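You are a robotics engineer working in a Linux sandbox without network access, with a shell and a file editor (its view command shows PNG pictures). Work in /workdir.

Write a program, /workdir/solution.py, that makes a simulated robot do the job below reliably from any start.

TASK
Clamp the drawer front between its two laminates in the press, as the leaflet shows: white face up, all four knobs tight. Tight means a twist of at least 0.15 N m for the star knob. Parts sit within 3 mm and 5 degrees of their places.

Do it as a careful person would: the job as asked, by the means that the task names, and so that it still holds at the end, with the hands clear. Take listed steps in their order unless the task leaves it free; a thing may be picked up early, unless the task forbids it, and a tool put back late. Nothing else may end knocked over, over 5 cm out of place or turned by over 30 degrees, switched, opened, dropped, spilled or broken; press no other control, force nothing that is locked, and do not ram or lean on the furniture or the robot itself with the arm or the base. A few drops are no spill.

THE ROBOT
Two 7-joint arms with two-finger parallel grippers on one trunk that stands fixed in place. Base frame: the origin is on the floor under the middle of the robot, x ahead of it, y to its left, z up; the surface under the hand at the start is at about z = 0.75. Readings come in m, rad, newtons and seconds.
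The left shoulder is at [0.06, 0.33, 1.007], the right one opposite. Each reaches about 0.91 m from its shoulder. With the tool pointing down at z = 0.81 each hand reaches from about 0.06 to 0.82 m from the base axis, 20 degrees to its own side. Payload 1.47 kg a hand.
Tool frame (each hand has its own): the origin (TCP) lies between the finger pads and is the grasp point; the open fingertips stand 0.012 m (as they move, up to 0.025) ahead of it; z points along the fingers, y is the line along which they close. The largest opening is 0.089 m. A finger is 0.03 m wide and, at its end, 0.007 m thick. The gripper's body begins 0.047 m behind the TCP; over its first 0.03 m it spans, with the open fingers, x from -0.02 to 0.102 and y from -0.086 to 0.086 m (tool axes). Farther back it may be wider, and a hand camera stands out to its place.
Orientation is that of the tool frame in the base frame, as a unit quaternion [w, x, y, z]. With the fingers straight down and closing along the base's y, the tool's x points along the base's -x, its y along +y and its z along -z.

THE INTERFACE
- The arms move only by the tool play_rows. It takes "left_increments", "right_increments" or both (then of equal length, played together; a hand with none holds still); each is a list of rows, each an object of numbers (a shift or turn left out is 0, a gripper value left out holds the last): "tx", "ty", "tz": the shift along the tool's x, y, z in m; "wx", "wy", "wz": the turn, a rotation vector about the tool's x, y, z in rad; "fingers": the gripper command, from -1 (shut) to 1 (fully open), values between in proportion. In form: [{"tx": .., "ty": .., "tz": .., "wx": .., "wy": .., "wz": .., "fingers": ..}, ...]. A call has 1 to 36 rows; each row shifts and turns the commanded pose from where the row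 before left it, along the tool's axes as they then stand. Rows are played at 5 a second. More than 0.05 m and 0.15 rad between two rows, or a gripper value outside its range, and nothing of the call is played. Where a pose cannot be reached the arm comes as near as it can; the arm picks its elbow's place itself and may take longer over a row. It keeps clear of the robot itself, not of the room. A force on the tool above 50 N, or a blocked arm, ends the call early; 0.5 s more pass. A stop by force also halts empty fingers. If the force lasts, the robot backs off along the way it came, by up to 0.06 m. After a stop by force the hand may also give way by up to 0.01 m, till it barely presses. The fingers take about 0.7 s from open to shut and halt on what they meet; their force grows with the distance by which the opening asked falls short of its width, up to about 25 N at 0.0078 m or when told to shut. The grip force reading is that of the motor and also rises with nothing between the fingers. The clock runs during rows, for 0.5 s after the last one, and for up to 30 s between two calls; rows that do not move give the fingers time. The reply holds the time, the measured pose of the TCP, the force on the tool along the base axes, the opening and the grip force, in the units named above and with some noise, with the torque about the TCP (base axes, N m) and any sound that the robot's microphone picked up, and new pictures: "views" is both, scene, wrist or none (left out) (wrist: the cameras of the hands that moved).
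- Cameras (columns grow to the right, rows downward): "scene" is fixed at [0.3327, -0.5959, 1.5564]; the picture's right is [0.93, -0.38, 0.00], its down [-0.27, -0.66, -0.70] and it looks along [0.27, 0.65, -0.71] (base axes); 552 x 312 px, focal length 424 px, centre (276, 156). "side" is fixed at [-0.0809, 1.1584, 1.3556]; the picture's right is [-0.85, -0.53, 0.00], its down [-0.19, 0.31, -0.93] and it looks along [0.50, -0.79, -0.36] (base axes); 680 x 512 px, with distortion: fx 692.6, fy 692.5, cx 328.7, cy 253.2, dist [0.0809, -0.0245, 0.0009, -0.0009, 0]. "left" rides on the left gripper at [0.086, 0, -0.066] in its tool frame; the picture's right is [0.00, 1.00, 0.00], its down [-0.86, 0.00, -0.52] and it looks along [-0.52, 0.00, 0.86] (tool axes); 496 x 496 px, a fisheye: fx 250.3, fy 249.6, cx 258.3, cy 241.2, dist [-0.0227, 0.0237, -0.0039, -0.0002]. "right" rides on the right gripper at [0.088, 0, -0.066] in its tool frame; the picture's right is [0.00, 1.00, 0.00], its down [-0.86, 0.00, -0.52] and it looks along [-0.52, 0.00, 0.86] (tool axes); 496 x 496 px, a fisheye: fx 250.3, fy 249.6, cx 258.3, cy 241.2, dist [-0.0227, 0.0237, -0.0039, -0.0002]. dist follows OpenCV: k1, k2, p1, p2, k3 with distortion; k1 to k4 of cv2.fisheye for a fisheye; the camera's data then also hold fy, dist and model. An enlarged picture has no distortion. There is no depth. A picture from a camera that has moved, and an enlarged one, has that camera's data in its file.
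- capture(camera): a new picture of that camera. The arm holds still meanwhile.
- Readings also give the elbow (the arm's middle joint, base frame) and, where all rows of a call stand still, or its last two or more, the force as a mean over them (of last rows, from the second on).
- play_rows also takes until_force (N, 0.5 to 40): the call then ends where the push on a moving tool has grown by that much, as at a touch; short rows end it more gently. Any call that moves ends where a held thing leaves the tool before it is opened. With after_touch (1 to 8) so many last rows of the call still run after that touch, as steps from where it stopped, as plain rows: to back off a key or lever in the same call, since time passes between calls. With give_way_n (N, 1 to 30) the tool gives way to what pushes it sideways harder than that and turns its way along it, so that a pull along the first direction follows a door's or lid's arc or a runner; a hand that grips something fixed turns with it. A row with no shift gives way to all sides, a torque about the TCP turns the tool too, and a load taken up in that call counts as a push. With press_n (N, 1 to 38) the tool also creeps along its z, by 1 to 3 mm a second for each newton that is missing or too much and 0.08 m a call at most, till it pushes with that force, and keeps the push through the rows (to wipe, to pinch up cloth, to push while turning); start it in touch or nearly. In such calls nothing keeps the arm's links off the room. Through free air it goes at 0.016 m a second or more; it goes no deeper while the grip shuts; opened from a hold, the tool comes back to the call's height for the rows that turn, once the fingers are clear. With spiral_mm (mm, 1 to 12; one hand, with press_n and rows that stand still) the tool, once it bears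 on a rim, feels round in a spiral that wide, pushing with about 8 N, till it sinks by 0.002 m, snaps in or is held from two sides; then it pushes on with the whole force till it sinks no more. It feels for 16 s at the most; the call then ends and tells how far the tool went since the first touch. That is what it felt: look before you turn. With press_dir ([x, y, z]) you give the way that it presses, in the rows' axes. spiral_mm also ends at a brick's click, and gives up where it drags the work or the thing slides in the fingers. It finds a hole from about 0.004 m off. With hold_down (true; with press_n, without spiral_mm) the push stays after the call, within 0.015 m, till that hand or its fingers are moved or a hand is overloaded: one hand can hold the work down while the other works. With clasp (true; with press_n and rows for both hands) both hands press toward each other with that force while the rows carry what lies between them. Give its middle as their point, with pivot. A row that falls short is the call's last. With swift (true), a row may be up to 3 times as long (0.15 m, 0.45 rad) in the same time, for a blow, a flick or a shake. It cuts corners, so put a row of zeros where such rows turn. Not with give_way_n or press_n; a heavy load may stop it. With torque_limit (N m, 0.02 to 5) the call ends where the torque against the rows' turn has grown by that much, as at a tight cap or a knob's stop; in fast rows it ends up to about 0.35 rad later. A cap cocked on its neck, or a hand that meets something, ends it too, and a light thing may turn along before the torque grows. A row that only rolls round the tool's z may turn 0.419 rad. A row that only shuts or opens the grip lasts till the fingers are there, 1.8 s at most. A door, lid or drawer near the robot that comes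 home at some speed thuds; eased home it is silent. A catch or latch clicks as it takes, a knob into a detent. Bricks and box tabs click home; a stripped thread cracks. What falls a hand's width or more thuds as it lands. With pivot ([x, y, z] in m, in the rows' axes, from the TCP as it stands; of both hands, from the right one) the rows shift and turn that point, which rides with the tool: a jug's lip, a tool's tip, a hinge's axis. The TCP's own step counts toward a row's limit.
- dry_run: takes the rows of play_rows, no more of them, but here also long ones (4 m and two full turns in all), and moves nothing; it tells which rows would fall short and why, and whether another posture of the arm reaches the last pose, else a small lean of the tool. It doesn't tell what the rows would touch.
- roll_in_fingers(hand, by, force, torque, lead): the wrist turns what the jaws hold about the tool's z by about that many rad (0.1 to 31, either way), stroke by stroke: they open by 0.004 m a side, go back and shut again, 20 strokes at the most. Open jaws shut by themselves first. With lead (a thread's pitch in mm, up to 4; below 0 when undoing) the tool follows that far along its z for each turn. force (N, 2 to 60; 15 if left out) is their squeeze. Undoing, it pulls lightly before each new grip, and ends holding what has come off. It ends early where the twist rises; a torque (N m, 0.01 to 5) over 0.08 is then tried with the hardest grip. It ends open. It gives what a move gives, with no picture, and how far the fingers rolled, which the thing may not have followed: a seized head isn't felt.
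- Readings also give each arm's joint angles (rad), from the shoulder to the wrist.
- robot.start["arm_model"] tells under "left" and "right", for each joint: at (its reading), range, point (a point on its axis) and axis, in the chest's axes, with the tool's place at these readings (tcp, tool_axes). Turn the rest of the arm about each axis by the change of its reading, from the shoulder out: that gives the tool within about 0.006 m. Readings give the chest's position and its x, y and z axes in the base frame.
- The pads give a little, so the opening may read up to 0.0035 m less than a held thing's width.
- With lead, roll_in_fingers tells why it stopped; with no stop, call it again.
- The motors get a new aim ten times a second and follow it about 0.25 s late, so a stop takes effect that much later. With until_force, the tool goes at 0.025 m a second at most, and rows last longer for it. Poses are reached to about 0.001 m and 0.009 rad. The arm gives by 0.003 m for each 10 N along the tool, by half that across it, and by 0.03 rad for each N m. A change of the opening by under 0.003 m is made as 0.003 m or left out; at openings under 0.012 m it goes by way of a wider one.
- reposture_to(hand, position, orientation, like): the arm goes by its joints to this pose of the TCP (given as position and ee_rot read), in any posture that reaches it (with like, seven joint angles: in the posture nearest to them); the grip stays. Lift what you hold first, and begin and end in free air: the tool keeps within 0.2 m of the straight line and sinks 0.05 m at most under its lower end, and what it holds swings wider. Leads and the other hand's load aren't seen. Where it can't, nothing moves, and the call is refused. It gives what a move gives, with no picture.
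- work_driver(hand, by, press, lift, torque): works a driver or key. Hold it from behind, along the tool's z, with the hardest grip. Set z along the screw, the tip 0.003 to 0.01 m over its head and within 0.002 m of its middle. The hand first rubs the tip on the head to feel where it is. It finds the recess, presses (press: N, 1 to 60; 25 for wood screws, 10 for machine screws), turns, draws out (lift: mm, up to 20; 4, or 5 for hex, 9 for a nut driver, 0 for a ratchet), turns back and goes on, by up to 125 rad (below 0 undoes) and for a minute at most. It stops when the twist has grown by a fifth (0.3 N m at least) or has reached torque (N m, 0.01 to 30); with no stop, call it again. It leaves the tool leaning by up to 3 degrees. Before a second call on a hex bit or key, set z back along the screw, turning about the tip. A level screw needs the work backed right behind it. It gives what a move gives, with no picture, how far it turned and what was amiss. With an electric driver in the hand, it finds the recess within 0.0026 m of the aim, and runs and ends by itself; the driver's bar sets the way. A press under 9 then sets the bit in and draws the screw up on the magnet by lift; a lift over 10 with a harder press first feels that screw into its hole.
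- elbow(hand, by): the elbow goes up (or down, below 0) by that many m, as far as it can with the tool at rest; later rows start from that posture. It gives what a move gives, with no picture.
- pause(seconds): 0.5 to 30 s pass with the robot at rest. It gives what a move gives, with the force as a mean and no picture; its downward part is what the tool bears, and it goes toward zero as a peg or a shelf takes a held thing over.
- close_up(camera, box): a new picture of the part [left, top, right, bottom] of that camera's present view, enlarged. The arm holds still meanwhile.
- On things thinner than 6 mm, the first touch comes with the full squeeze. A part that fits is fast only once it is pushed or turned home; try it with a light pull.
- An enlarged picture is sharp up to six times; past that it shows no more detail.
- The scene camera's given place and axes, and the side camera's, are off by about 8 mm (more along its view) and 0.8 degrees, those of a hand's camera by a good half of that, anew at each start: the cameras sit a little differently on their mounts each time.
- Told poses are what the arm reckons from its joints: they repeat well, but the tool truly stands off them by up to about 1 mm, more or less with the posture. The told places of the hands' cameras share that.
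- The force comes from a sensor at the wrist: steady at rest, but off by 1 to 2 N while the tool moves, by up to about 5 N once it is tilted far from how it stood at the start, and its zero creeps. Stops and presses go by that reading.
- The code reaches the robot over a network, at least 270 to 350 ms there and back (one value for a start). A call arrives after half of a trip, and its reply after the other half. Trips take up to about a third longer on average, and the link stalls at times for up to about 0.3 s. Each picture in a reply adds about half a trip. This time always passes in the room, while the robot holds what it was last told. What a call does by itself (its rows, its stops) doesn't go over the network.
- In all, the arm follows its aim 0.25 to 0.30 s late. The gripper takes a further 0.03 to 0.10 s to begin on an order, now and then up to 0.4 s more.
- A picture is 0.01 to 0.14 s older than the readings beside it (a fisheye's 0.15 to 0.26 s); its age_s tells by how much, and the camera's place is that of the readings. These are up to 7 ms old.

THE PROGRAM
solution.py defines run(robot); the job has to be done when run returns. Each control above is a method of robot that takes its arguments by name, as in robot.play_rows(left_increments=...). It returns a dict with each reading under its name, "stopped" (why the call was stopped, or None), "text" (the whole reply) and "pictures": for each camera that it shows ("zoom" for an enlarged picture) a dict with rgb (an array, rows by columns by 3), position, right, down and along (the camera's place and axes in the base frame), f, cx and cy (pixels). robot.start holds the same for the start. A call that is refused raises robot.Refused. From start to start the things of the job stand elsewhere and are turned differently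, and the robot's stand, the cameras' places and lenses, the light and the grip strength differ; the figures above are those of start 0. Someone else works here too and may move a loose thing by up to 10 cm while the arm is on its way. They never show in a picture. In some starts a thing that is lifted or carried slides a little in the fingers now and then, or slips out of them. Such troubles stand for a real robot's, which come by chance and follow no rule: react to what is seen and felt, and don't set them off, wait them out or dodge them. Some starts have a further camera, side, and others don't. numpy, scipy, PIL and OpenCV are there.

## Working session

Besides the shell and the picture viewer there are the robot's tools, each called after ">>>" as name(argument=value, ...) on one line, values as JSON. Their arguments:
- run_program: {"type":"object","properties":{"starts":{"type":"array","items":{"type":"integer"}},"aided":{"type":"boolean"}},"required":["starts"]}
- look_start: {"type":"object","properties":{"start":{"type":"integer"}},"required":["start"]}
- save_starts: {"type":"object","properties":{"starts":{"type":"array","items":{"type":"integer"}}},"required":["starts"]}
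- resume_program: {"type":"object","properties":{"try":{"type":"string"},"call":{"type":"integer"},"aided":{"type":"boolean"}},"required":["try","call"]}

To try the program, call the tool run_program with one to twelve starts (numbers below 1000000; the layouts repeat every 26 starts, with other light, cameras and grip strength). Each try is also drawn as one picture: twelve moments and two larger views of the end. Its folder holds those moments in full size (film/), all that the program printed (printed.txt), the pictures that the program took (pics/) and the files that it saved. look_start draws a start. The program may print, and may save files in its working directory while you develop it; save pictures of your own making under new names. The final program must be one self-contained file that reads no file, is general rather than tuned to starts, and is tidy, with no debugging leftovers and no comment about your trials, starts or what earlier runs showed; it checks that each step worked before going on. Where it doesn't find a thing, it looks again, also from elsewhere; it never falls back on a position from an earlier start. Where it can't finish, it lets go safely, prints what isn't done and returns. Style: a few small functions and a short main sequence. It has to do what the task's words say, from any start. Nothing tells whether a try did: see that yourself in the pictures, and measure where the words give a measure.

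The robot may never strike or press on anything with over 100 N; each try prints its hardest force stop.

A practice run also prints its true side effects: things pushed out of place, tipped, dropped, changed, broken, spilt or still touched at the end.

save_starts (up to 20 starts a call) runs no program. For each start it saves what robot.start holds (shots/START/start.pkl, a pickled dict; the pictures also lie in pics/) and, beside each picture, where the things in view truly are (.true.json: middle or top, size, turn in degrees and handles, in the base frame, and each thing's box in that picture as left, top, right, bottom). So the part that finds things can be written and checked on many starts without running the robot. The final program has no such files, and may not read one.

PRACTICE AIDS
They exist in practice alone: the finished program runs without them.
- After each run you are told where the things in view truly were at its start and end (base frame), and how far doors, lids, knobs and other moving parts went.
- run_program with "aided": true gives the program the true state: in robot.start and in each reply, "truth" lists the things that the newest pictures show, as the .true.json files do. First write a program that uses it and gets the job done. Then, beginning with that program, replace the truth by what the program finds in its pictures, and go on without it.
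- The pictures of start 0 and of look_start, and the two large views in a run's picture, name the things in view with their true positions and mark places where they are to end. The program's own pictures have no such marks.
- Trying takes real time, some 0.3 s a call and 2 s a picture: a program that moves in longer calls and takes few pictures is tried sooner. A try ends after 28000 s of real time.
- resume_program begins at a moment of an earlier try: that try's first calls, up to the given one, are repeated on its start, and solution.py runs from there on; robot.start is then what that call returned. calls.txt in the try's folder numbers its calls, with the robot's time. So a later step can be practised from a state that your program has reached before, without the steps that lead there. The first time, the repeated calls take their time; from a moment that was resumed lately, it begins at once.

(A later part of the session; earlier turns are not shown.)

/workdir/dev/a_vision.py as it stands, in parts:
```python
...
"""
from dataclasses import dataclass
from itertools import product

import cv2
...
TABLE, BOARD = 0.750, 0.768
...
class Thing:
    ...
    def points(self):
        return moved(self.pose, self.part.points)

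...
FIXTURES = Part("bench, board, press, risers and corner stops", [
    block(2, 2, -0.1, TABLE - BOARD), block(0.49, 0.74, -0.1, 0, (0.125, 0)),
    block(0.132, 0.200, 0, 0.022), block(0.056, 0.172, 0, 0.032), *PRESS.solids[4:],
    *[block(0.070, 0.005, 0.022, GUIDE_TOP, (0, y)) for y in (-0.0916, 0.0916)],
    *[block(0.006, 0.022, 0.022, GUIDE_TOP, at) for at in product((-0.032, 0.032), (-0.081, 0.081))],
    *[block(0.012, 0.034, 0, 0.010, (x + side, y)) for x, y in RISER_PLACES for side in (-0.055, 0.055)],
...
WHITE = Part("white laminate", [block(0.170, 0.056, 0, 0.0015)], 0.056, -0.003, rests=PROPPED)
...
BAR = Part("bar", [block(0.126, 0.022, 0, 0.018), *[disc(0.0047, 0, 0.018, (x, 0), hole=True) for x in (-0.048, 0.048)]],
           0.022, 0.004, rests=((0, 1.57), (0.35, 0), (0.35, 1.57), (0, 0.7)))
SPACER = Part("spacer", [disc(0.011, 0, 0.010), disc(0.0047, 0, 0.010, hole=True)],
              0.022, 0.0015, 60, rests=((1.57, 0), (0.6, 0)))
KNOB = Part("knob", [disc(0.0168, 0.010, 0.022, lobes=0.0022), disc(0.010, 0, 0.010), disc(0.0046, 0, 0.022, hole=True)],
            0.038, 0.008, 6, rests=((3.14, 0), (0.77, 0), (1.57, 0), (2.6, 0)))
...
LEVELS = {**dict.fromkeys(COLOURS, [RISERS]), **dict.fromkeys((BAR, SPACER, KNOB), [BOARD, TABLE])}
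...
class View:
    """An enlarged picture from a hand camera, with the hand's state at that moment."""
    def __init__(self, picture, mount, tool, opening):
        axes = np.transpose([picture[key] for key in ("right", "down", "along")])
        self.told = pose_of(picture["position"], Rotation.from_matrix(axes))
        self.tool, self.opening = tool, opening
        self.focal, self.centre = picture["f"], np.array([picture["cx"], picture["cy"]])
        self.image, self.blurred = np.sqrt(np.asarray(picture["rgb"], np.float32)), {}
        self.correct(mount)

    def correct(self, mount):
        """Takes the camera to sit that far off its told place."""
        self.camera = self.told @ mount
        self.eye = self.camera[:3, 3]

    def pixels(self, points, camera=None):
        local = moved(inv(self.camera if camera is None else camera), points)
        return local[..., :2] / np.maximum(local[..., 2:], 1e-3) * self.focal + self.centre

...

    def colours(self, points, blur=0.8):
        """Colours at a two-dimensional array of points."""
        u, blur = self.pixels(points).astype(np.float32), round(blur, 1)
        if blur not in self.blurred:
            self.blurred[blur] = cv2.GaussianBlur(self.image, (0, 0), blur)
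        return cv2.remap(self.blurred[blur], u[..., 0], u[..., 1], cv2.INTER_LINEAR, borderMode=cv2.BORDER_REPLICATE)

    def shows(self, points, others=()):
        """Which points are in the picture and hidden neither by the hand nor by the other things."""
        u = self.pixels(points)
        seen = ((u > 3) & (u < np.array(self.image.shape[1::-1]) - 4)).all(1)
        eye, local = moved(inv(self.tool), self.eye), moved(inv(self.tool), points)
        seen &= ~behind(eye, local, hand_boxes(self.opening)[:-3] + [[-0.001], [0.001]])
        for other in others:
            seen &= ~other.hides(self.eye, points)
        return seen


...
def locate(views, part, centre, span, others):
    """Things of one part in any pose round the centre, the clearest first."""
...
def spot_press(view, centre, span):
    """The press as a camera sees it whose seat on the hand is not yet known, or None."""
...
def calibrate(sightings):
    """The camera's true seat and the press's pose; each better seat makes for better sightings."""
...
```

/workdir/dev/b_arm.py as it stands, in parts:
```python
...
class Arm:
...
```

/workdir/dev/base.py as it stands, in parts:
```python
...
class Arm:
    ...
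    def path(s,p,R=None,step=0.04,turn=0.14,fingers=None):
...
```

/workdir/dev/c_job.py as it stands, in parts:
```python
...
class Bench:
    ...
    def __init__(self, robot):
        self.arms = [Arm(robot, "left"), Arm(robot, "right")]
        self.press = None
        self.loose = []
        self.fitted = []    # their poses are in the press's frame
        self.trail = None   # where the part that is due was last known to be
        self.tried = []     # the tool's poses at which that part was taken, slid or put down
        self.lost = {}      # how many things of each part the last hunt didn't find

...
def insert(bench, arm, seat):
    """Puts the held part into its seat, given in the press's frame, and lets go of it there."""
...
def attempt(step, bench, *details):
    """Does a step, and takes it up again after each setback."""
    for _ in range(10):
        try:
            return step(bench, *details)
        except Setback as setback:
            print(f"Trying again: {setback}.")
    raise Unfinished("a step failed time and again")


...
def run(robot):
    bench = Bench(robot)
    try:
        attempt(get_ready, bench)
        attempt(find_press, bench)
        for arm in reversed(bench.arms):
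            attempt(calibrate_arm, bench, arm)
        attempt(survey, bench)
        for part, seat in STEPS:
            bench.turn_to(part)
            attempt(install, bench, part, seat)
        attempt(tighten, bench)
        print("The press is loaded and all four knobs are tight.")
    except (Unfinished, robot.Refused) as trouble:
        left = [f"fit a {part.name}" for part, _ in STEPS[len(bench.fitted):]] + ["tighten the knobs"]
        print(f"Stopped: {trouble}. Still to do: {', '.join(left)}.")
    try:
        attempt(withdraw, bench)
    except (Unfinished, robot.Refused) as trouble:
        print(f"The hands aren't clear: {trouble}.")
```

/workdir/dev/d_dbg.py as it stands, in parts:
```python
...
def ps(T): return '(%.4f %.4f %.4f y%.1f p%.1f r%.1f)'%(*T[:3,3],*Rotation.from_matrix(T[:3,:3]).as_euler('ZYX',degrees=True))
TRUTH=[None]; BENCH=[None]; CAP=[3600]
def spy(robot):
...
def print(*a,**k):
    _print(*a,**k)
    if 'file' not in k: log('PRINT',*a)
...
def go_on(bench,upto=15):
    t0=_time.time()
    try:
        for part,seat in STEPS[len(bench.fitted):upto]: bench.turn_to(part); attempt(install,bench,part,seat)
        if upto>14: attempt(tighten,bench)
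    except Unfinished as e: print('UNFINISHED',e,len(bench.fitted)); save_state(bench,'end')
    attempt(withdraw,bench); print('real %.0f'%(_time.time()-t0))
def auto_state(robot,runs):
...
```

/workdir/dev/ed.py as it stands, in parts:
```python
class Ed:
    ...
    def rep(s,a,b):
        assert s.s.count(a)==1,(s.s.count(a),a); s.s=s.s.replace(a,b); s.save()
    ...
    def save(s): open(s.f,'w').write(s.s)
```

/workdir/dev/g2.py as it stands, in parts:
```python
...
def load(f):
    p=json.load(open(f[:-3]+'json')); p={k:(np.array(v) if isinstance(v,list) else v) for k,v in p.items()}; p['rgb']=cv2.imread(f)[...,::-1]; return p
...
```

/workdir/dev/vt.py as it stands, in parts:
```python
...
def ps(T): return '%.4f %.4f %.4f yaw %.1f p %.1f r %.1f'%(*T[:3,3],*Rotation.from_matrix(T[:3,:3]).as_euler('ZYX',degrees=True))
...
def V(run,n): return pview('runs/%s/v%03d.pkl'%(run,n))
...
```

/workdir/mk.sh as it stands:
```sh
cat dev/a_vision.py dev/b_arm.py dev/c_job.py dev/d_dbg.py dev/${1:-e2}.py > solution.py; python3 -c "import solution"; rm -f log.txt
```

```bash
cd /workdir; grep -B8 -A6 "needs another grasp" runs/035_start137/log.txt | cut -c1-230; for r in runs/035_*; do grep -B4 -A8 "spacer isn't where" $r/log.txt 2>/dev/null| cut -c1-230 | sed "s|^|${r:14} |"; done
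```

```text
   in_hand v82 knob 0.90 [-0.1  0.2  0.1 -0.2 -0.4  0. ] 
   fit sight_press v83 stud 0.61 [-0.   0.3  0.  -0.  -0.   0. ] (0.5471 0.0707 0.7680 y-0.0 p-0.0 r-0.0) 
   settle [ 0.3  0.4  0.2 -0.2 -0.1 -0. ] swing -0.04 spare 0.185 [-0.042, 0.241, 0.562, 1.991, -0.175, 0.759, 0.086]
   lower seat_by_feel left 2.4 xy [-0.5  0.3] [-0.1, 0.6, 2.2] 0.0381 stopped in row 5 (left hand): the force on the tool changed 
   fit confirm v84 knob 0.88 [-0.7  0.8 -0.2 -0.1 -0.1  0.5] (0.5464 0.0711 0.8698 y0.4 p-0.1 r-0.1) 
FITTED 12 knob t932
PLAN t932 knob [0.048 0.045 0.102] left (0.7250 0.1506 0.7680 y29.7 p0.0 r0.0) tool (0.7250 0.1506 0.8001 y134.7 p0.0 r180.0) direct True True [-0.     0.     0.021]
   det look_again v85 knob ['0.61(0.7256 0.1498 0.7680 y29.8 ']
PRINT Trying again: the knob needs another grasp.
PLAN t941 knob [0.048 0.045 0.102] left (0.7256 0.1498 0.7680 y29.8 p0.0 r0.0) tool (0.7206 0.1547 0.8001 y134.8 p0.0 r180.0) direct True True [-0.007  0.     0.021]
   det look_again v86 knob ['0.61(0.7256 0.1500 0.7680 y29.9 ']
   settle [ 0.1 -0.1  0.2  0.   0.1  0.2] swing 2.61 spare 0.028 [0.243, 0.904, 0.03, 1.077, -0.026, 1.162, 2.621]
   lower pick left 0.2 xy [ 0.2 -0.2] [-0.1, 0.6, 1.4] 0.0491 
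   in_hand v87 knob 0.78 [ 0.2 -0.8 -0.3  0.6  0.2 -0.4] 
   fit sight_press v88 stud 0.72 [ 0.   0.3  0.  -0.  -0.  -0. ] (0.6432 0.1606 0.7680 y-0.0 p-0.0 r-0.0) 
131    fit confirm v90 spacer 0.88 [-1.9 -0.7 -0.2  0.   0.   0. ] (0.5484 0.0190 0.8538 y120.1 p0.0 r0.0) 
131 FITTED 8 spacer t982
131 PLAN t982 spacer [0.048 0.045 0.086] right (0.6411 -0.2670 0.7680 y0.1 p0.0 r0.0) tool (0.6440 -0.2670 0.7970 y0.1 p-11.5 r180.0) direct True True [-0.008  0.     0.023]
131    det look_again v91 spacer []
131 PRINT Trying again: the spacer isn't where it was seen.
131    search hunt t997 v92 spacer [ 0.641 -0.267  0.773] ['0.77(0.7115 -0.2496 0.7680 y-0.0 p0.0 r0.0)', '0.70(0.4787 -0.2223 0.7680 y0.1 p0.0 r0.0)']
131    unfold right (np.float64(0.16771497748301997), np.float64(0.9553507947779147)) [0.003, 0.108, 0.176, 1.73, -0.024, 1.306, -0.942]
131    fit verified v93 spacer 0.81 [ 0.2 -0.6  1.2 -2.5  0.7 -0.7] (0.7117 -0.2502 0.7692 y-0.8 p0.7 r-2.5) 
131 PLAN t1014 spacer [0.048 0.045 0.086] right (0.7117 -0.2502 0.7680 y-0.8 p0.0 r0.0) tool (0.7145 -0.2495 0.7970 y14.2 p-11.5 r180.0) direct True True [-0.008  0.     0.023]
131    det look_again v96 spacer ['0.86(0.7115 -0.2502 0.7680 y0.0 ']
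131    settle [ 0.1 -0.4  0.2 -0.1 -0.2 -0.1] swing 0.14 spare 0.101 [0.084, 0.651, 0.04, 1.583, 0.007, 0.716, -0.155]
131    lower pick left 0.9 xy [-0.4  0.3] [-0.4, 0.4, -0.2] 0.0343 
131    in_hand v97 spacer 0.82 [ 0.6 -0.1 -0.6 -0.1  0.2  0. ] 
132    fit confirm v59 spacer 0.90 [ 0.4  0.6 -0.2 -0.  -0.  -0. ] (0.5470 0.1609 0.8538 y30.0 p-0.0 r-0.0) 
132 FITTED 7 spacer t698
132 PLAN t698 spacer [-0.048 -0.045  0.086] right (0.5277 -0.2703 0.7500 y0.5 p0.0 r0.0) tool (0.5278 -0.2773 0.7765 y90.5 p0.0 r180.0) direct True True [0.007 0.    0.022]
132    det look_again v60 spacer []
132 PRINT Trying again: the spacer isn't where it was seen.
132    search hunt t714 v61 spacer [ 0.528 -0.27   0.755] ['0.76(0.6197 -0.2162 0.7680 y0.3 p0.0 r0.0)', '0.74(0.5277 -0.2703 0.7500 y0.0 p0.0 r0.0)']
132    unfold right (np.float64(0.18686925627707185), np.float64(0.9402368986798342)) [-0.04, 0.112, 0.241, 1.73, -0.026, 1.306, -0.925]
132    fit verified v62 spacer 0.79 [-0.1  0.2  1.  -1.6 -1.1  0.5] (0.5276 -0.2701 0.7510 y0.5 p-1.1 r-1.6) 
132 PLAN t732 spacer [-0.048 -0.045  0.086] right (0.5276 -0.2701 0.7500 y0.5 p0.0 r0.0) tool (0.5277 -0.2771 0.7765 y-89.5 p0.0 r180.0) direct True True [-0.007  0.     0.022]
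132    det look_again v65 spacer ['0.81(0.5278 -0.2696 0.7500 y-0.1']
132    settle [-0.5  0.1  0.5  0.1 -0.1 -0.1] swing -1.69 spare 0.242 [0.023, 0.244, 0.093, 2.231, -0.033, 0.667, 1.71]
132    lower pick left 0.2 xy [0.1 0.5] [-0.1, 0.3, 0.1] 0.0352 
132    !! t755 right (0.5478 0.0146 0.9121 y21.2 p0.0 r179.8) 0.0124 {} stopped in row 17 (right hand): the held thing left the tool; the commanded pose is now the measured one
133 FITTED 8 spacer t836
133 PLAN t836 spacer [0.048 0.045 0.086] left (0.5949 -0.1599 0.7680 y0.2 p0.0 r0.0) tool (0.5970 -0.1619 0.7970 y-44.8 p-11.5 r180.0) direct True True [-0.008  0.     0.023]
133    unfold left (np.float64(-0.7418555683032765), np.float64(-0.039377581558208696)) [0.464, 0.112, 0.295, 1.73, -0.037, 1.307, -0.014]
133    det look_again v72 spacer []
133 PRINT Trying again: the spacer isn't where it was seen.
133    unfold right (np.float64(0.3087787965014511), np.float64(-0.0006065042091960571)) [0.234, 0.103, 0.075, 1.738, -0.007, 1.299, 0.003]
133    search hunt t867 v73 spacer [ 0.595 -0.16   0.773] ['0.69(0.6721 -0.1168 0.7680 y-0.1 p0.0 r0.0)', '0.69(0.4857 -0.2011 0.7680 y0.4 p0.0 r0.0)']
133    unfold right (np.float64(0.37919074432191235), np.float64(0.956337851477981)) [0.272, 0.106, 0.112, 1.733, -0.01, 1.3, -0.949]
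133    fit verified v74 spacer 0.82 [ 0.2 -0.8  1.2 -3.6  0.2 -0.4] (0.6723 -0.1175 0.7692 y-0.4 p0.2 r-3.6) 
133 PLAN t885 spacer [0.048 0.045 0.086] left (0.6723 -0.1175 0.7680 y-0.4 p0.0 r0.0) tool (0.6715 -0.1171 0.7983 y-30.4 p-21.8 r180.0) direct True True [-0.009 -0.     0.024]
133    unfold left (np.float64(-0.6314217156144565), np.float64(0.1001811789465954)) [0.328, 0.112, 0.319, 1.731, -0.037, 1.306, 0.12]
133    det look_again v77 spacer ['0.73(0.6719 -0.1180 0.7680 y0.5 ']
133    settle [-0.2  0.8  0.3 -0.1  0.1 -0.2] swing 0.12 spare 0.044 [0.513, 0.92, 0.199, 1.203, -0.311, 0.67, 0.302]
```

```bash
cd /workdir; free -m; dmesg 2>/dev/null | grep -i -E "oom|killed" | tail; for s in 134 135; do tail -3 runs/035_start$s/calls.txt; cat runs/035_start$s/printed.txt | tail; ls runs/035_start$s | head -30; tail -3 runs/035_start$s/log.txt; done; cat dev/sv.py | head -40; ls dev
```

```text
               total        used        free      shared  buff/cache   available
Mem:            3984         373        3603          13         252        3611
Swap:              0           0           0
log.txt
pics
printed.txt
solution.py
v001.pkl
v002.pkl
v003.pkl
v004.pkl
v005.pkl
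v006.pkl
v007.pkl
v008.pkl
v009.pkl
   unfold right (np.float64(0.5283837147509312), np.float64(2.2104536025093786)) [0.281, 0.113, 0.264, 1.728, -0.028, 1.307, -2.19]
cal 6 [-1.1031 -2.1028 -6.3021  4.6557  3.7799 -3.0839] (0.5940 0.0648 0.7680 y0.1 p0.0 r0.0)
   unfold left (np.float64(-0.5713182063937909), np.float64(2.2105113007496158)) [0.276, 0.108, 0.314, 1.737, -0.038, 1.299, 2.234]
log.txt
pics
printed.txt
solution.py
v001.pkl
v002.pkl
v003.pkl
v004.pkl
v005.pkl
v006.pkl
v007.pkl
   unfold right (-0.3,) [-0.12, 0.103, -0.188, 1.742, 0.021, 1.295, -0.014]
   unfold left (np.float64(-0.3712532030800746), np.float64(0.0005853060661107357)) [0.202, 0.112, 0.183, 1.728, -0.021, 1.307, 0.021]
   unfold right (np.float64(0.5818015758971797), np.float64(2.2089813558391365)) [0.335, 0.113, 0.262, 1.726, -0.03, 1.309, -2.189]
import sys; sys.path.insert(0,'dev')
from vt import *
run=sys.argv[1]; ns=[int(x) for x in sys.argv[3:]]
mont([(V(run,n).image**2).clip(0,255).astype(np.uint8)[...,::-1].copy() for n in ns],'v/m.png',min(len(ns),4),float(sys.argv[2]),['%s v%d'%(run,n) for n in ns])
a_vision.py
b_arm.py
ba.py
base.py
c1.py
c2.py
c_job.py
d_dbg.py
e0.py
e1.py
e10.py
e11.py
e2.py
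e3.py
e4.py
e5.py
e6.py
e7.py
e8.py
e9.py
ed.py
g2.py
geo.py
h1.py
ins.py
j1.py
j2.py
k1.py
k2.py
k3.py
l1.py
l2.py
l3.py
l4.py
l5.py
lay.py
mont.py
oe.py
p1.py
p2.py
p3.py
p4.py
pl.py
q1.py
q2.py
q3.py
q4.py
rg.py
rv.py
s1.py
s2.py
sv.py
t1.py
t2.py
t3.py
t4.py
t5.py
t6.py
t7.py
t8.py
tr.py
truth.py
vt.pytail: cannot open 'runs/035_start134/calls.txt' for reading: No such file or directory
tail: cannot open 'runs/035_start135/calls.txt' for reading: No such file or directory
```

```bash
cd /workdir; cat dev/vt.py; cat > dev/m1.py <<'E'
import sys; sys.path.insert(0,'dev')
from vt import *
import resource,time
def mem(): return resource.getrusage(resource.RUSAGE_SELF).ru_maxrss//1024
print('base',mem())
run='035_start130'
vs=[V(run,n) for n in range(2,8)]
print([v.image.shape for v in vs],mem())
S=[]
for v in vs:
    t=time.process_time(); v.correct(np.eye(4)); s=spot_press(v,np.array([0.595,0.1,BOARD]) if 0 else v.d['press'][:3,3],0.04); S.append((v,s)); print('spot %.1f'%(time.process_time()-t),mem(),sorted(v.blurred))
t=time.process_time(); calibrate(S); print('cal %.1f'%(time.process_time()-t),mem(),[len(v.blurred) for v in vs])
E
OMP_NUM_THREADS=1 python3 dev/m1.py
```

```text
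import sys,pickle,time; sys.path.insert(0,'dev')
from a_vision import *
from mont import mont
np.set_printoptions(precision=4,suppress=True,linewidth=200)
def draw(view,things,scale=1.3,label='',others=()):
    im=cv2.resize((view.image**2).clip(0,255).astype(np.uint8)[...,::-1],None,fx=scale,fy=scale,interpolation=cv2.INTER_CUBIC).copy()
    for t in things:
        P,_=t.part.edges(moved(inv(t.pose),view.eye)); P=moved(t.pose,P); s=view.shows(P,[o for o in others if o is not t])
        for u,k in zip(view.pixels(P),s):
            cv2.circle(im,tuple(np.round(((u+.5)*scale-.5)*4).clip(-9999,9999).astype(int).tolist()),3,(0,0,255) if k else (255,128,0),-1,cv2.LINE_AA,2)
    if label: cv2.putText(im,label,(3,im.shape[0]-6),0,0.45,(0,255,255),1)
    return im
def ps(T): return '%.4f %.4f %.4f yaw %.1f p %.1f r %.1f'%(*T[:3,3],*Rotation.from_matrix(T[:3,:3]).as_euler('ZYX',degrees=True))
import glob
from truth import truth
def pview(f):
    d=pickle.load(open(f,'rb')); v=View.__new__(View)
    v.told,v.tool,v.opening,v.focal,v.centre=d['told'],d['tool'],d['opening'],d['focal'],d['centre']
    v.camera=v.told@d['mount']; v.eye=v.camera[:3,3]; v.image=np.sqrt(cv2.imdecode(d['rgb'],1).astype(np.float32)); v.blurred={}; v.d=d
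    return v
def V(run,n): return pview('runs/%s/v%03d.pkl'%(run,n))
def views(run,by=None): return [v for v in map(pview,sorted(glob.glob(f'runs/{run}/v*.pkl'))) if by is None or v.d['by']==by]
NAMES={'brown backing laminate':BROWN,'plywood drawer front':FRONT,'white face laminate':WHITE,'red pressing block':BLOCK,'clamping bar':BAR,'steel spacer':SPACER,'star knob':KNOB}
base 91
[(496, 496, 3), (496, 496, 3), (496, 496, 3), (496, 496, 3), (496, 496, 3), (496, 496, 3)] 115
spot 4.0 231 [np.float64(0.8), np.float64(1.2), np.float64(1.3), np.float64(1.4), np.float64(1.5), np.float64(1.6), np.float64(1.7), np.float64(1.8), np.float64(1.9), np.float64(2.0), np.float64(2.1), np.float64(2.2)]
spot 2.2 231 [np.float64(0.8), np.float64(1.2), np.float64(1.3), np.float64(1.4), np.float64(1.5), np.float64(1.6), np.float64(1.7), np.float64(1.8), np.float64(1.9), np.float64(2.0), np.float64(2.1), np.float64(2.2), np.float64(2.3), np.float64(2.4)]
spot 4.6 308 [np.float64(0.8), np.float64(1.3), np.float64(1.4), np.float64(1.5), np.float64(1.6), np.float64(1.7), np.float64(1.8), np.float64(1.9), np.float64(2.0), np.float64(2.1), np.float64(2.2), np.float64(2.3), np.float64(2.4)]
spot 4.1 334 [np.float64(0.8), np.float64(0.9), np.float64(1.0), np.float64(1.1), np.float64(1.2), np.float64(1.3), np.float64(1.4), np.float64(1.5)]
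spot 2.7 334 [np.float64(0.8), np.float64(1.2), np.float64(1.3), np.float64(1.4), np.float64(1.5), np.float64(1.6), np.float64(1.7), np.float64(1.8), np.float64(1.9), np.float64(2.0), np.float64(2.1), np.float64(2.2), np.float64(2.3)]
spot 4.6 403 [np.float64(0.8), np.float64(1.2), np.float64(1.3), np.float64(1.4), np.float64(1.5), np.float64(1.6), np.float64(1.7), np.float64(1.8), np.float64(1.9), np.float64(2.0), np.float64(2.1), np.float64(2.2)]
cal 1.9 403 [12, 14, 13, 8, 13, 12]
```

```bash
cd /workdir; cat dev/ed.py; python3 - <<'E'
import sys; sys.path.insert(0,'dev')
from ed import Ed
import inspect
s=open('dev/a_vision.py').read()
s=s.replace("from dataclasses import dataclass\n","from dataclasses import dataclass\nfrom functools import lru_cache\n")
s=s.replace('''        self.image, self.blurred = np.sqrt(np.asarray(picture["rgb"], np.float32)), {}
''','''        self.image = np.sqrt(np.asarray(picture["rgb"], np.float32))
''')
a=s.index('    def colours(self, points, blur=0.8):'); b=s.index('    def shows(self')
s=s[:a]+'''    @lru_cache(maxsize=16)
    def blurred(self, blur):
        return cv2.GaussianBlur(self.image, (0, 0), blur)

    def colours(self, points, blur=0.8):
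        """Colours at a two-dimensional array of points."""
        u = self.pixels(points).astype(np.float32)
        return cv2.remap(self.blurred(round(blur, 1)), u[..., 0], u[..., 1], cv2.INTER_LINEAR, borderMode=cv2.BORDER_REPLICATE)

'''+s[b:]
open('dev/a_vision.py','w').write(s)
v=open('dev/vt.py').read().replace(" v.blurred={};","")
open('dev/vt.py','w').write(v)
m=open('dev/m1.py').read().replace(",sorted(v.blurred)","").replace(",[len(v.blurred) for v in vs]","")
open('dev/m1.py','w').write(m)
E
OMP_NUM_THREADS=1 python3 dev/m1.py; grep -l "search hunt\|search scrut" runs/03[35]*/log.txt | head -3; python3 - <<'E'
import pickle,glob
for f in sorted(glob.glob('/workdir/runs/035_*/v*.pkl')):
    d=pickle.load(open(f,'rb'))
    if d['by']=='scrutinize': print(f[14:],d['t'])
E
```

```text
class Ed:
    def __init__(s,f): s.f='/workdir/dev/'+f; s.s=open(s.f).read()
    def rep(s,a,b):
        assert s.s.count(a)==1,(s.s.count(a),a); s.s=s.s.replace(a,b); s.save()
    def between(s,a,b,new):
        i=s.s.index(a); j=s.s.index(b,i) if b else len(s.s); s.s=s.s[:i]+new+s.s[j:]; s.save()
    def save(s): open(s.f,'w').write(s.s)
base 91
[(496, 496, 3), (496, 496, 3), (496, 496, 3), (496, 496, 3), (496, 496, 3), (496, 496, 3)] 116
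spot 4.7 232
spot 2.3 232
spot 4.2 248
spot 4.4 248
spot 2.4 248
spot 4.7 248
cal 2.1 249
runs/033_start102/log.txt
runs/033_start103/log.txt
runs/033_start110/log.txt
035_start102/v036.pkl 494.6
035_start102/v037.pkl 499.7
035_start102/v038.pkl 507.7
035_start131/v065.pkl 761.3
035_start131/v066.pkl 766.6
035_start131/v067.pkl 774.6
```

```bash
cd /workdir; cat > dev/m2.py <<'E'
import sys; sys.path.insert(0,'dev')
from vt import *
import resource,time
def mem(): return resource.getrusage(resource.RUSAGE_SELF).ru_maxrss//1024
run='035_start131'
vs=[V(run,n) for n in (65,66,67)]
d=vs[0].d; P={p.name:p for p in LEVELS}
others=[Thing(FIXTURES,d['press'])]+[Thing(P[n],d['press']@p) for n,p in d['fitted']]
for part in (BAR,SPACER,KNOB,WHITE):
    t=time.process_time(); r=locate(vs,part,d['points'],0.12,others); print(part.name,'%.1f'%(time.process_time()-t),mem(),[('%.2f'%x.score,ps(x.pose)) for x in r[:2]],View.blurred.cache_info())
E
OMP_NUM_THREADS=1 python3 dev/m2.py
```

```text
bar 90.7 270 [('0.67', '0.6348 -0.0734 0.7743 yaw -150.0 p 0.7 r -27.2')] CacheInfo(hits=23930, misses=239, maxsize=16, currsize=16)
spacer 65.1 375 [('0.32', '0.6265 0.0435 0.8075 yaw -12.3 p 86.1 r -12.3'), ('0.29', '0.6050 -0.0226 0.8110 yaw -89.5 p 83.6 r -3.8')] CacheInfo(hits=51355, misses=246, maxsize=16, currsize=16)
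knob 126.0 393 [('0.63', '0.7256 0.0288 0.7680 yaw 29.1 p 1.8 r -0.9'), ('0.58', '0.7255 0.0989 0.7684 yaw 30.4 p 2.2 r -0.3')] CacheInfo(hits=91963, misses=286, maxsize=16, currsize=16)
white laminate 96.4 393 [] CacheInfo(hits=107771, misses=634, maxsize=16, currsize=16)
```

```bash
cd /workdir; OMP_NUM_THREADS=1 python3 dev/sv.py 035_start132 1.0 60 61 65; for r in 032_start1 032_start6; do tail -8 runs/$r/log.txt | cut -c1-220; tail -2 runs/$r/calls.txt; ls runs/$r/*.pkl | grep -v /v; done
```

```text
   !! t932 left (0.6339 0.1121 0.8793 y-15.3 p-1.2 r-179.8) 0.0221 {'the left tool went since the first touch': [-0.0027, 0.0008, 0.0005]} stopped in row 5 (left hand): it sank and bears again, or is held from two sides;
   SPIRAL stopped in row 5 (left hand): it sank and bears again, or is held from two sides; the commanded pose is now the measured one ['the left tool went since the first touch: [-0.0027, 0.0008, 0.0005]']
   fit confirm v103 spacer 0.86 [-1.6  0.5 -0.2 -0.   0.  -0.1] (0.6413 0.1090 0.8538 y30.0 p0.0 r-0.0) TRUE d[-1, -1, 0] yaw 31.0 tilt 0
FITTED 9 spacer t935
NO PLAN spacer ['(0.5376 0.0037 0.7907 y0.6 p0.0 r0.0)']
SLIDE False t935 (0.5376 0.0037 0.7907 y0.6 p0.0 r0.0)  [0.5376 0.0037 0.7957]
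PRINT UNFINISHED no spacer can be taken 9
PRINT real 1815
387 935.0 s close_up
388 958.5 s play_rows
runs/032_start1/end.pkl
runs/032_start1/s0.pkl
runs/032_start1/s1.pkl
runs/032_start1/s2.pkl
runs/032_start1/s3.pkl
runs/032_start1/s4.pkl
runs/032_start1/s5.pkl
runs/032_start1/s6.pkl
runs/032_start1/s7.pkl
runs/032_start1/s8.pkl
runs/032_start1/s9.pkl
   search hunt t538 v69 spacer [0.55  0.162 0.935] []
   unfold left (np.float64(-0.26296377146065336), np.float64(1.6335751132368825)) [0.124, 0.103, 0.148, 1.738, -0.014, 1.297, 1.644]
   search hunt t555 v72 spacer [0.55  0.162 0.935] ['0.70(0.5556 0.0802 0.7949 y-2.5 p9.7 r-22.5)TRUE d[0, 0, 0] yaw 67.0 tilt 159']
   fit verified v73 spacer 0.85 [-0.1  1.   0.3  5.2  1.2  0.7] (0.5555 0.0813 0.7948 y-2.2 p11.0 r-17.3) TRUE d[0, 1, 1] yaw 67.0 tilt 159
NO PLAN spacer ['(0.5555 0.0813 0.7948 y-2.2 p11.0 r-17.3)', '(0.6803 -0.2300 0.7680 y0.1 p0.0 r0.0)', '(0.5391 -0.2693 0.7500 y0.0 p0.0 r0.0)', '(0.7388 -0.2781 0.7605 y164.2 p89.6 r83.4)']
SLIDE False t598 (0.5555 0.0813 0.7948 y-2.2 p11.0 r-17.3)  [0.5498 0.1625 0.9347]
PRINT UNFINISHED no spacer can be taken 6
PRINT real 560
254 597.9 s close_up
255 604.5 s play_rows
runs/032_start6/end.pkl
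runs/032_start6/s0.pkl
runs/032_start6/s1.pkl
runs/032_start6/s2.pkl
runs/032_start6/s3.pkl
runs/032_start6/s4.pkl
runs/032_start6/s5.pkl
runs/032_start6/s6.pkl
```

View /workdir/v/m.png

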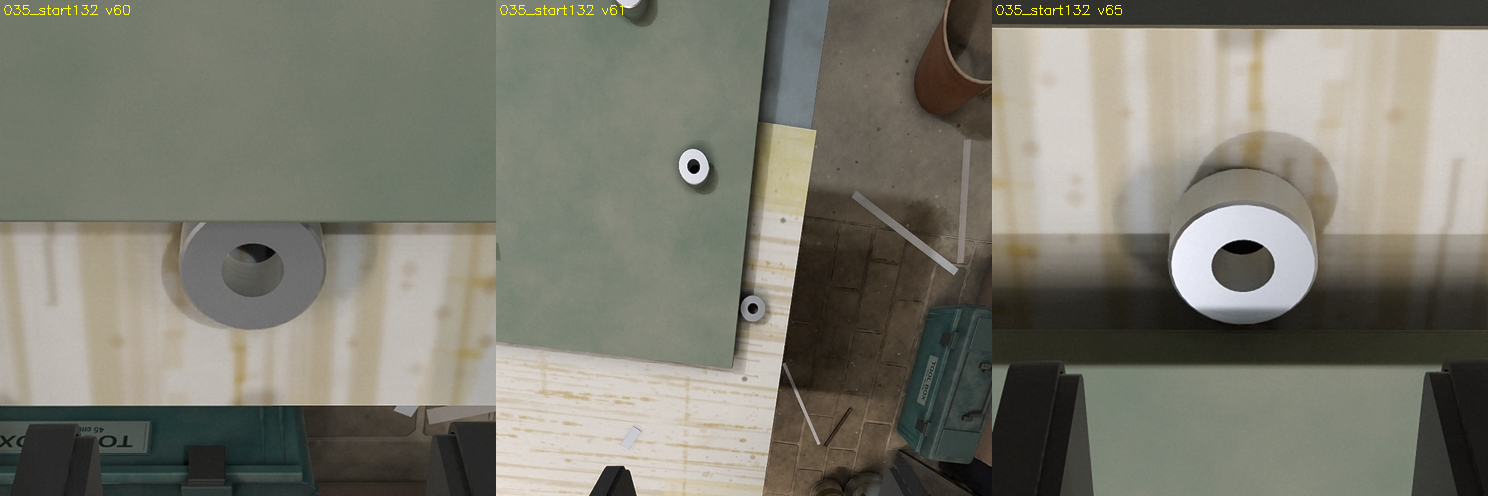

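```bash
cd /workdir; cat dev/e10.py; echo ----; cat dev/e11.py; sed -i 's/CAP=\[3600\]/CAP=[6000]/' dev/d_dbg.py; cat > dev/e10.py <<'E'
def run(robot):
    b=auto_state(robot,['032_start1:388','032_start6:255'])
    go_on(b,len(b.fitted)+1)
E
sh mk.sh e10
```

```text
def run(robot):
    CAP[0]=1200
    bench=auto_state(robot,['029_start7:150','029_start2:311','029_start5:286','029_start14:391','029_start17:418']); go_on(bench,len(bench.fitted)+1)
----
def run(robot):
    bench=auto_state(robot,['033_start123:650'])
    for i in (-3,-2,-3,-2,-1,-4):
        knob=bench.fitted[i]; knob.pose=frame(*knob.pose[:2,3],SEATED)
        arm=take_knob(bench,knob); tq=lambda:arm.reply[arm.side+'_ft_torque'][2]
        def yaw():
            P=(bench.press@knob.pose)[:3,3]
            return [x['yaw'] for x in things(robot.capture(camera=arm.side).get('truth')) if 'star' in x['name'] and norm(x['centre'][:2]-P[:2])<0.01]
        start,idle=arm.swing(arm.tool),tq(); y0=yaw()
        arm.jaws(KNOB.width-0.009); row=['%.2f/%.4f'%(tq()-idle,arm.opening)]
        free=arm.play([{"tz": 0.0002}] + [{"wz": 0.08}] * 12, torque_limit=TIGHT); row.append('| %s %.2f:%.2f |'%(free,start-arm.swing(arm.tool),tq()-idle))
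        for k in range(9):
            arm.play([{"wz":0.04}]*3+[STILL]*3); row.append('%.2f:%.2f/%.4f'%(start-arm.swing(arm.tool),tq()-idle,arm.opening))
        print(i,y0,yaw(),*row,arm.reply[arm.side+'_force'],arm.reply[arm.side+'_grasp_force']); arm.let_go()
```

>>> resume_program(try="032_start6", call=255, aided=true)

```text
start 6: the program ran to its end; ended at 1101 s after 162 calls; force stops 0; side effects: none; picture: runs/036_start6/film.png
truly, at the start (base frame, m): brown backing laminate middle [0.605, 0.275, 0.779], turned 0.0 degrees; plywood drawer front middle [0.605, 0.361, 0.785], turned 0.0 degrees; white face laminate middle [0.605, 0.447, 0.779], turned 0.0 degrees; red pressing block middle [0.605, -0.045, 0.787], turned 0.0 degrees; clamping bar middle [0.605, -0.117, 0.777], turned 0.0 degrees; clamping bar middle [0.605, -0.171, 0.777], turned 0.0 degrees; steel spacer middle [0.54, -0.27, 0.755], turned -36.0 degrees; steel spacer middle [0.739, -0.273, 0.76], turned -9.0 degrees; steel spacer middle [0.68, -0.23, 0.773], turned 111.0 degrees; steel spacer middle [0.788, -0.225, 0.773], turned -13.0 degrees; star knob middle [0.725, 0.22, 0.779], turned -90.0 degrees; star knob middle [0.725, 0.15, 0.779], turned -90.0 degrees; star knob middle [0.725, 0.08, 0.779], turned -90.0 degrees; star knob middle [0.714, 0.023, 0.779], turned 2.0 degrees; laminate chip middle [0.39, -0.165, 0.751], turned -30.0 degrees; laminate press middle [0.595, 0.115, 0.823], turned -90.0 degrees
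truly, at the end (base frame, m): brown backing laminate middle [0.595, 0.114, 0.801], turned -90.0 degrees; plywood drawer front middle [0.595, 0.115, 0.809], turned -90.0 degrees; white face laminate middle [0.595, 0.115, 0.817], turned -90.0 degrees; red pressing block middle [0.596, 0.115, 0.827], turned -90.0 degrees; clamping bar middle [0.595, 0.07, 0.845], turned 0.0 degrees; clamping bar middle [0.594, 0.161, 0.845], turned 0.0 degrees; steel spacer middle [0.548, 0.16, 0.859], turned -140.0 degrees; steel spacer middle [0.739, -0.273, 0.76], turned -9.0 degrees; steel spacer middle [0.68, -0.23, 0.773], turned 111.0 degrees; steel spacer middle [0.534, 0.087, 0.795], turned 69.0 degrees; star knob middle [0.725, 0.22, 0.779], turned -90.0 degrees; star knob middle [0.725, 0.15, 0.779], turned -90.0 degrees; star knob middle [0.725, 0.08, 0.779], turned -90.0 degrees; star knob middle [0.714, 0.023, 0.779], turned 2.0 degrees; used sanding disc middle [0.535, 0.605, 0.851], turned -90.0 degrees; grinder pad middle [0.535, 0.605, 0.844], turned to 0.0 degrees (shut 0.0, open 360.0)
truly, parts that move: grinder pad turns from 0 (shut) to 360 (open) degrees: 0 at the start, 0 to 0 on the way, 0 at the end
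Trying again: the spacer isn't fitted yet.
Trying again: the spacer isn't where it was seen.
real 718
```

```bash
cd /workdir; grep -v "unfold\|settle" runs/036_start6/log.txt | cut -c1-260
```

```text
STATE /workdir/runs/032_start6/end.pkl
NO PLAN spacer ['(0.5555 0.0813 0.7948 y-2.2 p11.0 r-17.3)', '(0.6803 -0.2300 0.7680 y0.1 p0.0 r0.0)', '(0.5391 -0.2693 0.7500 y0.0 p0.0 r0.0)', '(0.7388 -0.2781 0.7605 y164.2 p89.6 r83.4)']
   lower slide left 5.2 xy [0.5 0.5] [0.3, -0.3, 0.3] 0.0 stopped in row 8 (right hand): the force on the tool changed
SLIDE t625 (0.5555 0.0813 0.7948 y-2.2 p11.0 r-17.3) (0.5485 0.1022 0.8287 y90.0 p0.0 r180.0) [-0.0473  0.0281  0.0011]
   fit verified v1 spacer 0.07 [ 1.7  1.3  0.4  0.3 -9.4  0. ] (0.5485 0.1613 0.8544 y0.0 p-9.4 r0.3) TRUE d[-3, 76, 58] yaw 54.0 tilt 123
   search hunt t648 v4 spacer [0.509 0.111 0.801] []
   search hunt t664 v7 spacer [0.509 0.111 0.801] ['0.70(0.5533 0.0819 0.7995 y144.0 p58.0 r11.6)TRUE d[0, 0, 1] yaw 54.0 tilt 123']
   fit verified v8 spacer 0.57 [-0.2 -0.3 -0.1  0.1 -1.6  0.9] (0.5536 0.0820 0.7996 y145.0 p56.3 r12.5) TRUE d[0, 0, 1] yaw 54.0 tilt 123
NO PLAN spacer ['(0.6803 -0.2300 0.7680 y0.1 p0.0 r0.0)', '(0.5391 -0.2693 0.7500 y0.0 p0.0 r0.0)', '(0.7388 -0.2781 0.7605 y164.2 p89.6 r83.4)', '(0.5536 0.0820 0.7996 y145.0 p56.3 r12.5)']
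   lower slide left 8.0 xy [-0.6 -0.2] [0.3, -0.2, 0.2] 0.0 stopped in row 8 (left hand): the force on the tool changed 
SLIDE t729 (0.5536 0.0820 0.7996 y145.0 p56.3 r12.5) (0.5469 0.0997 0.8359 y-90.0 p0.0 r180.0) [-0.0206  0.0052  0.0132]
   fit verified v11 spacer 0.07 [ 1.8  1.1  0.6 -0.3 -8.9 -0.1] (0.5486 0.1611 0.8546 y-0.1 p-8.9 r-0.3) TRUE d[-6, 76, 62] yaw 47.0 tilt 160
   search hunt t748 v14 spacer [0.53  0.09  0.816] []
   search hunt t764 v17 spacer [0.53  0.09  0.816] ['0.65(0.5532 0.0830 0.7948 y11.4 p11.6 r-20.3)TRUE d[0, 0, 1] yaw 47.0 tilt 160', '0.45(0.5838 0.0201 0.8176 y-88.0 p84.8 r-178.3)TRUE d[30, -60, 19] yaw 47.0 tilt 160']
   fit verified v18 spacer 0.59 [ 0.2  0.7 -0.2  3.7  2.4 -1.1] (0.5532 0.0836 0.7943 y9.6 p13.6 r-17.0) TRUE d[0, 0, 1] yaw 47.0 tilt 160
NO PLAN spacer ['(0.6803 -0.2300 0.7680 y0.1 p0.0 r0.0)', '(0.5391 -0.2693 0.7500 y0.0 p0.0 r0.0)', '(0.7388 -0.2781 0.7605 y164.2 p89.6 r83.4)', '(0.5532 0.0836 0.7943 y9.6 p13.6 r-17.0)']
   lower slide left 5.3 xy [ 0.8 -0.2] [0.2, -0.2, 0.8] 0.0 stopped in row 8 (left hand): the force on the tool changed 
SLIDE t828 (0.5532 0.0836 0.7943 y9.6 p13.6 r-17.0) (0.5459 0.1049 0.8281 y-90.0 p0.0 r180.0) [-0.0519  0.0179  0.0033]
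   fit verified v21 spacer 0.08 [ 1.8  1.3  0.7  0.3 -9.4 -0.2] (0.5486 0.1613 0.8547 y-0.2 p-9.4 r0.3) TRUE d[5, 73, 60] yaw 35.0 tilt 90
   search hunt t847 v24 spacer [0.502 0.103 0.802] []
   search hunt t863 v27 spacer [0.502 0.103 0.802] ['0.36(0.5454 0.0841 0.8011 y-137.8 p89.3 r99.7)TRUE d[0, 0, 1] yaw 35.0 tilt 90']
   fit verified v28 spacer 0.49 [ 0.4 -0.3 -0.5 -2.1  1.   0.4] (0.5459 0.0838 0.8008 y-100.1 p88.4 r135.4) TRUE d[0, 0, 1] yaw 35.0 tilt 90
NO PLAN spacer ['(0.6803 -0.2300 0.7680 y0.1 p0.0 r0.0)', '(0.5391 -0.2693 0.7500 y0.0 p0.0 r0.0)', '(0.7388 -0.2781 0.7605 y164.2 p89.6 r83.4)', '(0.5402 0.0921 0.8006 y-100.1 p88.4 r-44.6)']
   lower slide left 6.0 xy [ 0.1 -0.1] [0.2, -0.8, -0.4] 0.0 stopped in row 8 (right hand): the force on the tool changed
SLIDE t934 (0.5402 0.0921 0.8006 y-100.1 p88.4 r-44.6) (0.5431 0.1063 0.8362 y90.0 p0.0 r180.0) [-0.0226  0.0107 -0.0002]
PRINT Trying again: the spacer isn't fitted yet.
   fit verified v31 spacer 0.07 [ 2.   1.2  0.8  1.  -9.4 -0.1] (0.5488 0.1612 0.8548 y-0.2 p-9.4 r1.0) TRUE d[14, 74, 65] yaw 69.0 tilt 0
   search hunt t959 v34 spacer [0.521 0.099 0.801] []
   search hunt t975 v37 spacer [0.521 0.099 0.801] ['0.76(0.5339 0.0875 0.7904 y140.2 p0.5 r0.3)TRUE d[0, 1, 0] yaw 69.0 tilt 0', '0.26(0.5593 0.1887 0.8008 y179.6 p88.8 r-180.0)TRUE d[30, 102, 6] yaw 69.0 tilt 0']
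   fit verified v38 spacer 0.76 [ 0.2 -0.1  0.5  0.1  0.9 -0.2] (0.5338 0.0878 0.7910 y140.0 p1.3 r0.4) TRUE d[0, 1, 1] yaw 69.0 tilt 0
PLAN t1017 spacer [-0.048  0.045  0.086] right (0.5391 -0.2693 0.7500 y0.0 p0.0 r0.0) tool (0.5391 -0.2763 0.7765 y90.0 p0.0 r180.0) direct True True [0.007 0.    0.022]
   det look_again v41 spacer []
PRINT Trying again: the spacer isn't where it was seen.
   search hunt t1038 v42 spacer [ 0.539 -0.269  0.755] ['0.81(0.6805 -0.2292 0.7680 y-0.5 p0.0 r0.0)TRUE d[0, 1, 0] yaw 111.0 tilt 0', '0.78(0.5394 -0.2691 0.7500 y0.0 p0.0 r0.0)TRUE d[-1, 1, 0] yaw -36.0 tilt 0']
   fit verified v43 spacer 0.80 [ 0.6 -1.   1.3 -1.4  1.   0.9] (0.5400 -0.2701 0.7513 y0.9 p1.0 r-1.4) TRUE d[0, 0, 1] yaw -36.0 tilt 0
PLAN t1053 spacer [-0.048  0.045  0.086] right (0.5400 -0.2701 0.7500 y0.9 p0.0 r0.0) tool (0.5401 -0.2771 0.7765 y-89.1 p0.0 r180.0) direct True True [-0.007  0.     0.022]
   det look_again v46 spacer ['0.87(0.5395 -0.2692 0.7500 y-0.1TRUE d[-1, 1, 0] yaw -36.0 tilt 0']
   lower pick left 0.6 xy [ 0.1 -0.5] [0.0, -0.7, -0.3] 0.0352 
   in_hand v47 spacer 0.90 [-0.2  0.2 -0.7 -0.7  0.   0. ] TRUE d[1, 0, 0] yaw -140.0 tilt 1
   fit sight_press v48 stud 0.63 [ 0.6  0.4  0.  -0.   0.  -0. ] (0.5474 0.1603 0.7680 y0.0 p0.0 r-0.0) 
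   lower seat_by_feel left 0.6 xy [ 0.5 -0.4] [-0.1, -1.0, 1.8] 0.0216 
   fit confirm v49 spacer 0.89 [-0.5  1.1 -0.3 -0.1  0.  -0.1] (0.5480 0.1602 0.8537 y-105.1 p0.0 r-0.1) TRUE d[0, 0, 0] yaw -140.0 tilt 0
FITTED 7 spacer t1094
PRINT real 718
```

```bash
cd /workdir; python3 - <<'E'
import sys; sys.path.insert(0,'dev')
from ed import Ed
e=Ed('c_job.py')
e.rep('''        self.arms = [Arm(robot, "left"), Arm(robot, "right")]
''','''        self.robot, self.arms = robot, [Arm(robot, "left"), Arm(robot, "right")]
''')
e.rep("except Setback as setback:","except (Setback, bench.robot.Refused) as setback:")
e.s=e.s.replace("except (Unfinished, robot.Refused) as trouble:","except Unfinished as trouble:"); e.save()
E
cat > mkfinal.sh <<'E'
cat dev/a_vision.py dev/b_arm.py dev/c_job.py > solution.py; python3 -c "import solution"
E
sh mkfinal.sh; python3 -m pyflakes solution.py 2>&1 | head; python3 - <<'E'
import ast,re,collections
s=open('/workdir/solution.py').read(); t=ast.parse(s)
names=set()
for n in ast.walk(t):
    if isinstance(n,(ast.FunctionDef,ast.ClassDef)): names.add(n.name)
    if isinstance(n,ast.Name) and isinstance(n.ctx,ast.Store): names.add(n.id)
    if isinstance(n,ast.Attribute) and isinstance(n.ctx,ast.Store): names.add(n.attr)
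    if isinstance(n,ast.alias): names.add(n.asname or n.name)
print([n for n in names if len(re.findall(r'\b'+n+r'\b',s))<2])
for f in ast.walk(t):
    if isinstance(f,ast.FunctionDef):
        used={n.id for n in ast.walk(f) if isinstance(n,ast.Name) and isinstance(n.ctx,ast.Load)}
        st={n.id for n in ast.walk(f) if isinstance(n,ast.Name) and isinstance(n.ctx,ast.Store)}|{a.arg for a in f.args.args}
        if st-used-{'_','self'}: print(f.name,st-used)
print(max(map(len,s.split('\n'))),len(s.split('\n')),sorted((f.end_lineno-f.lineno+1,f.name) for f in ast.walk(t) if isinstance(f,ast.FunctionDef))[-4:])
E
grep -n -i -E "open\(|pickle|truth|debug|trial" solution.py
```

```text
python3.13: No module named pyflakes
['tilt_of', '__post_init__', 'run']
matches {'score'}
131 1382 [(18, 'fit'), (18, 'turn_knob'), (20, 'install'), (20, 'run')]
```

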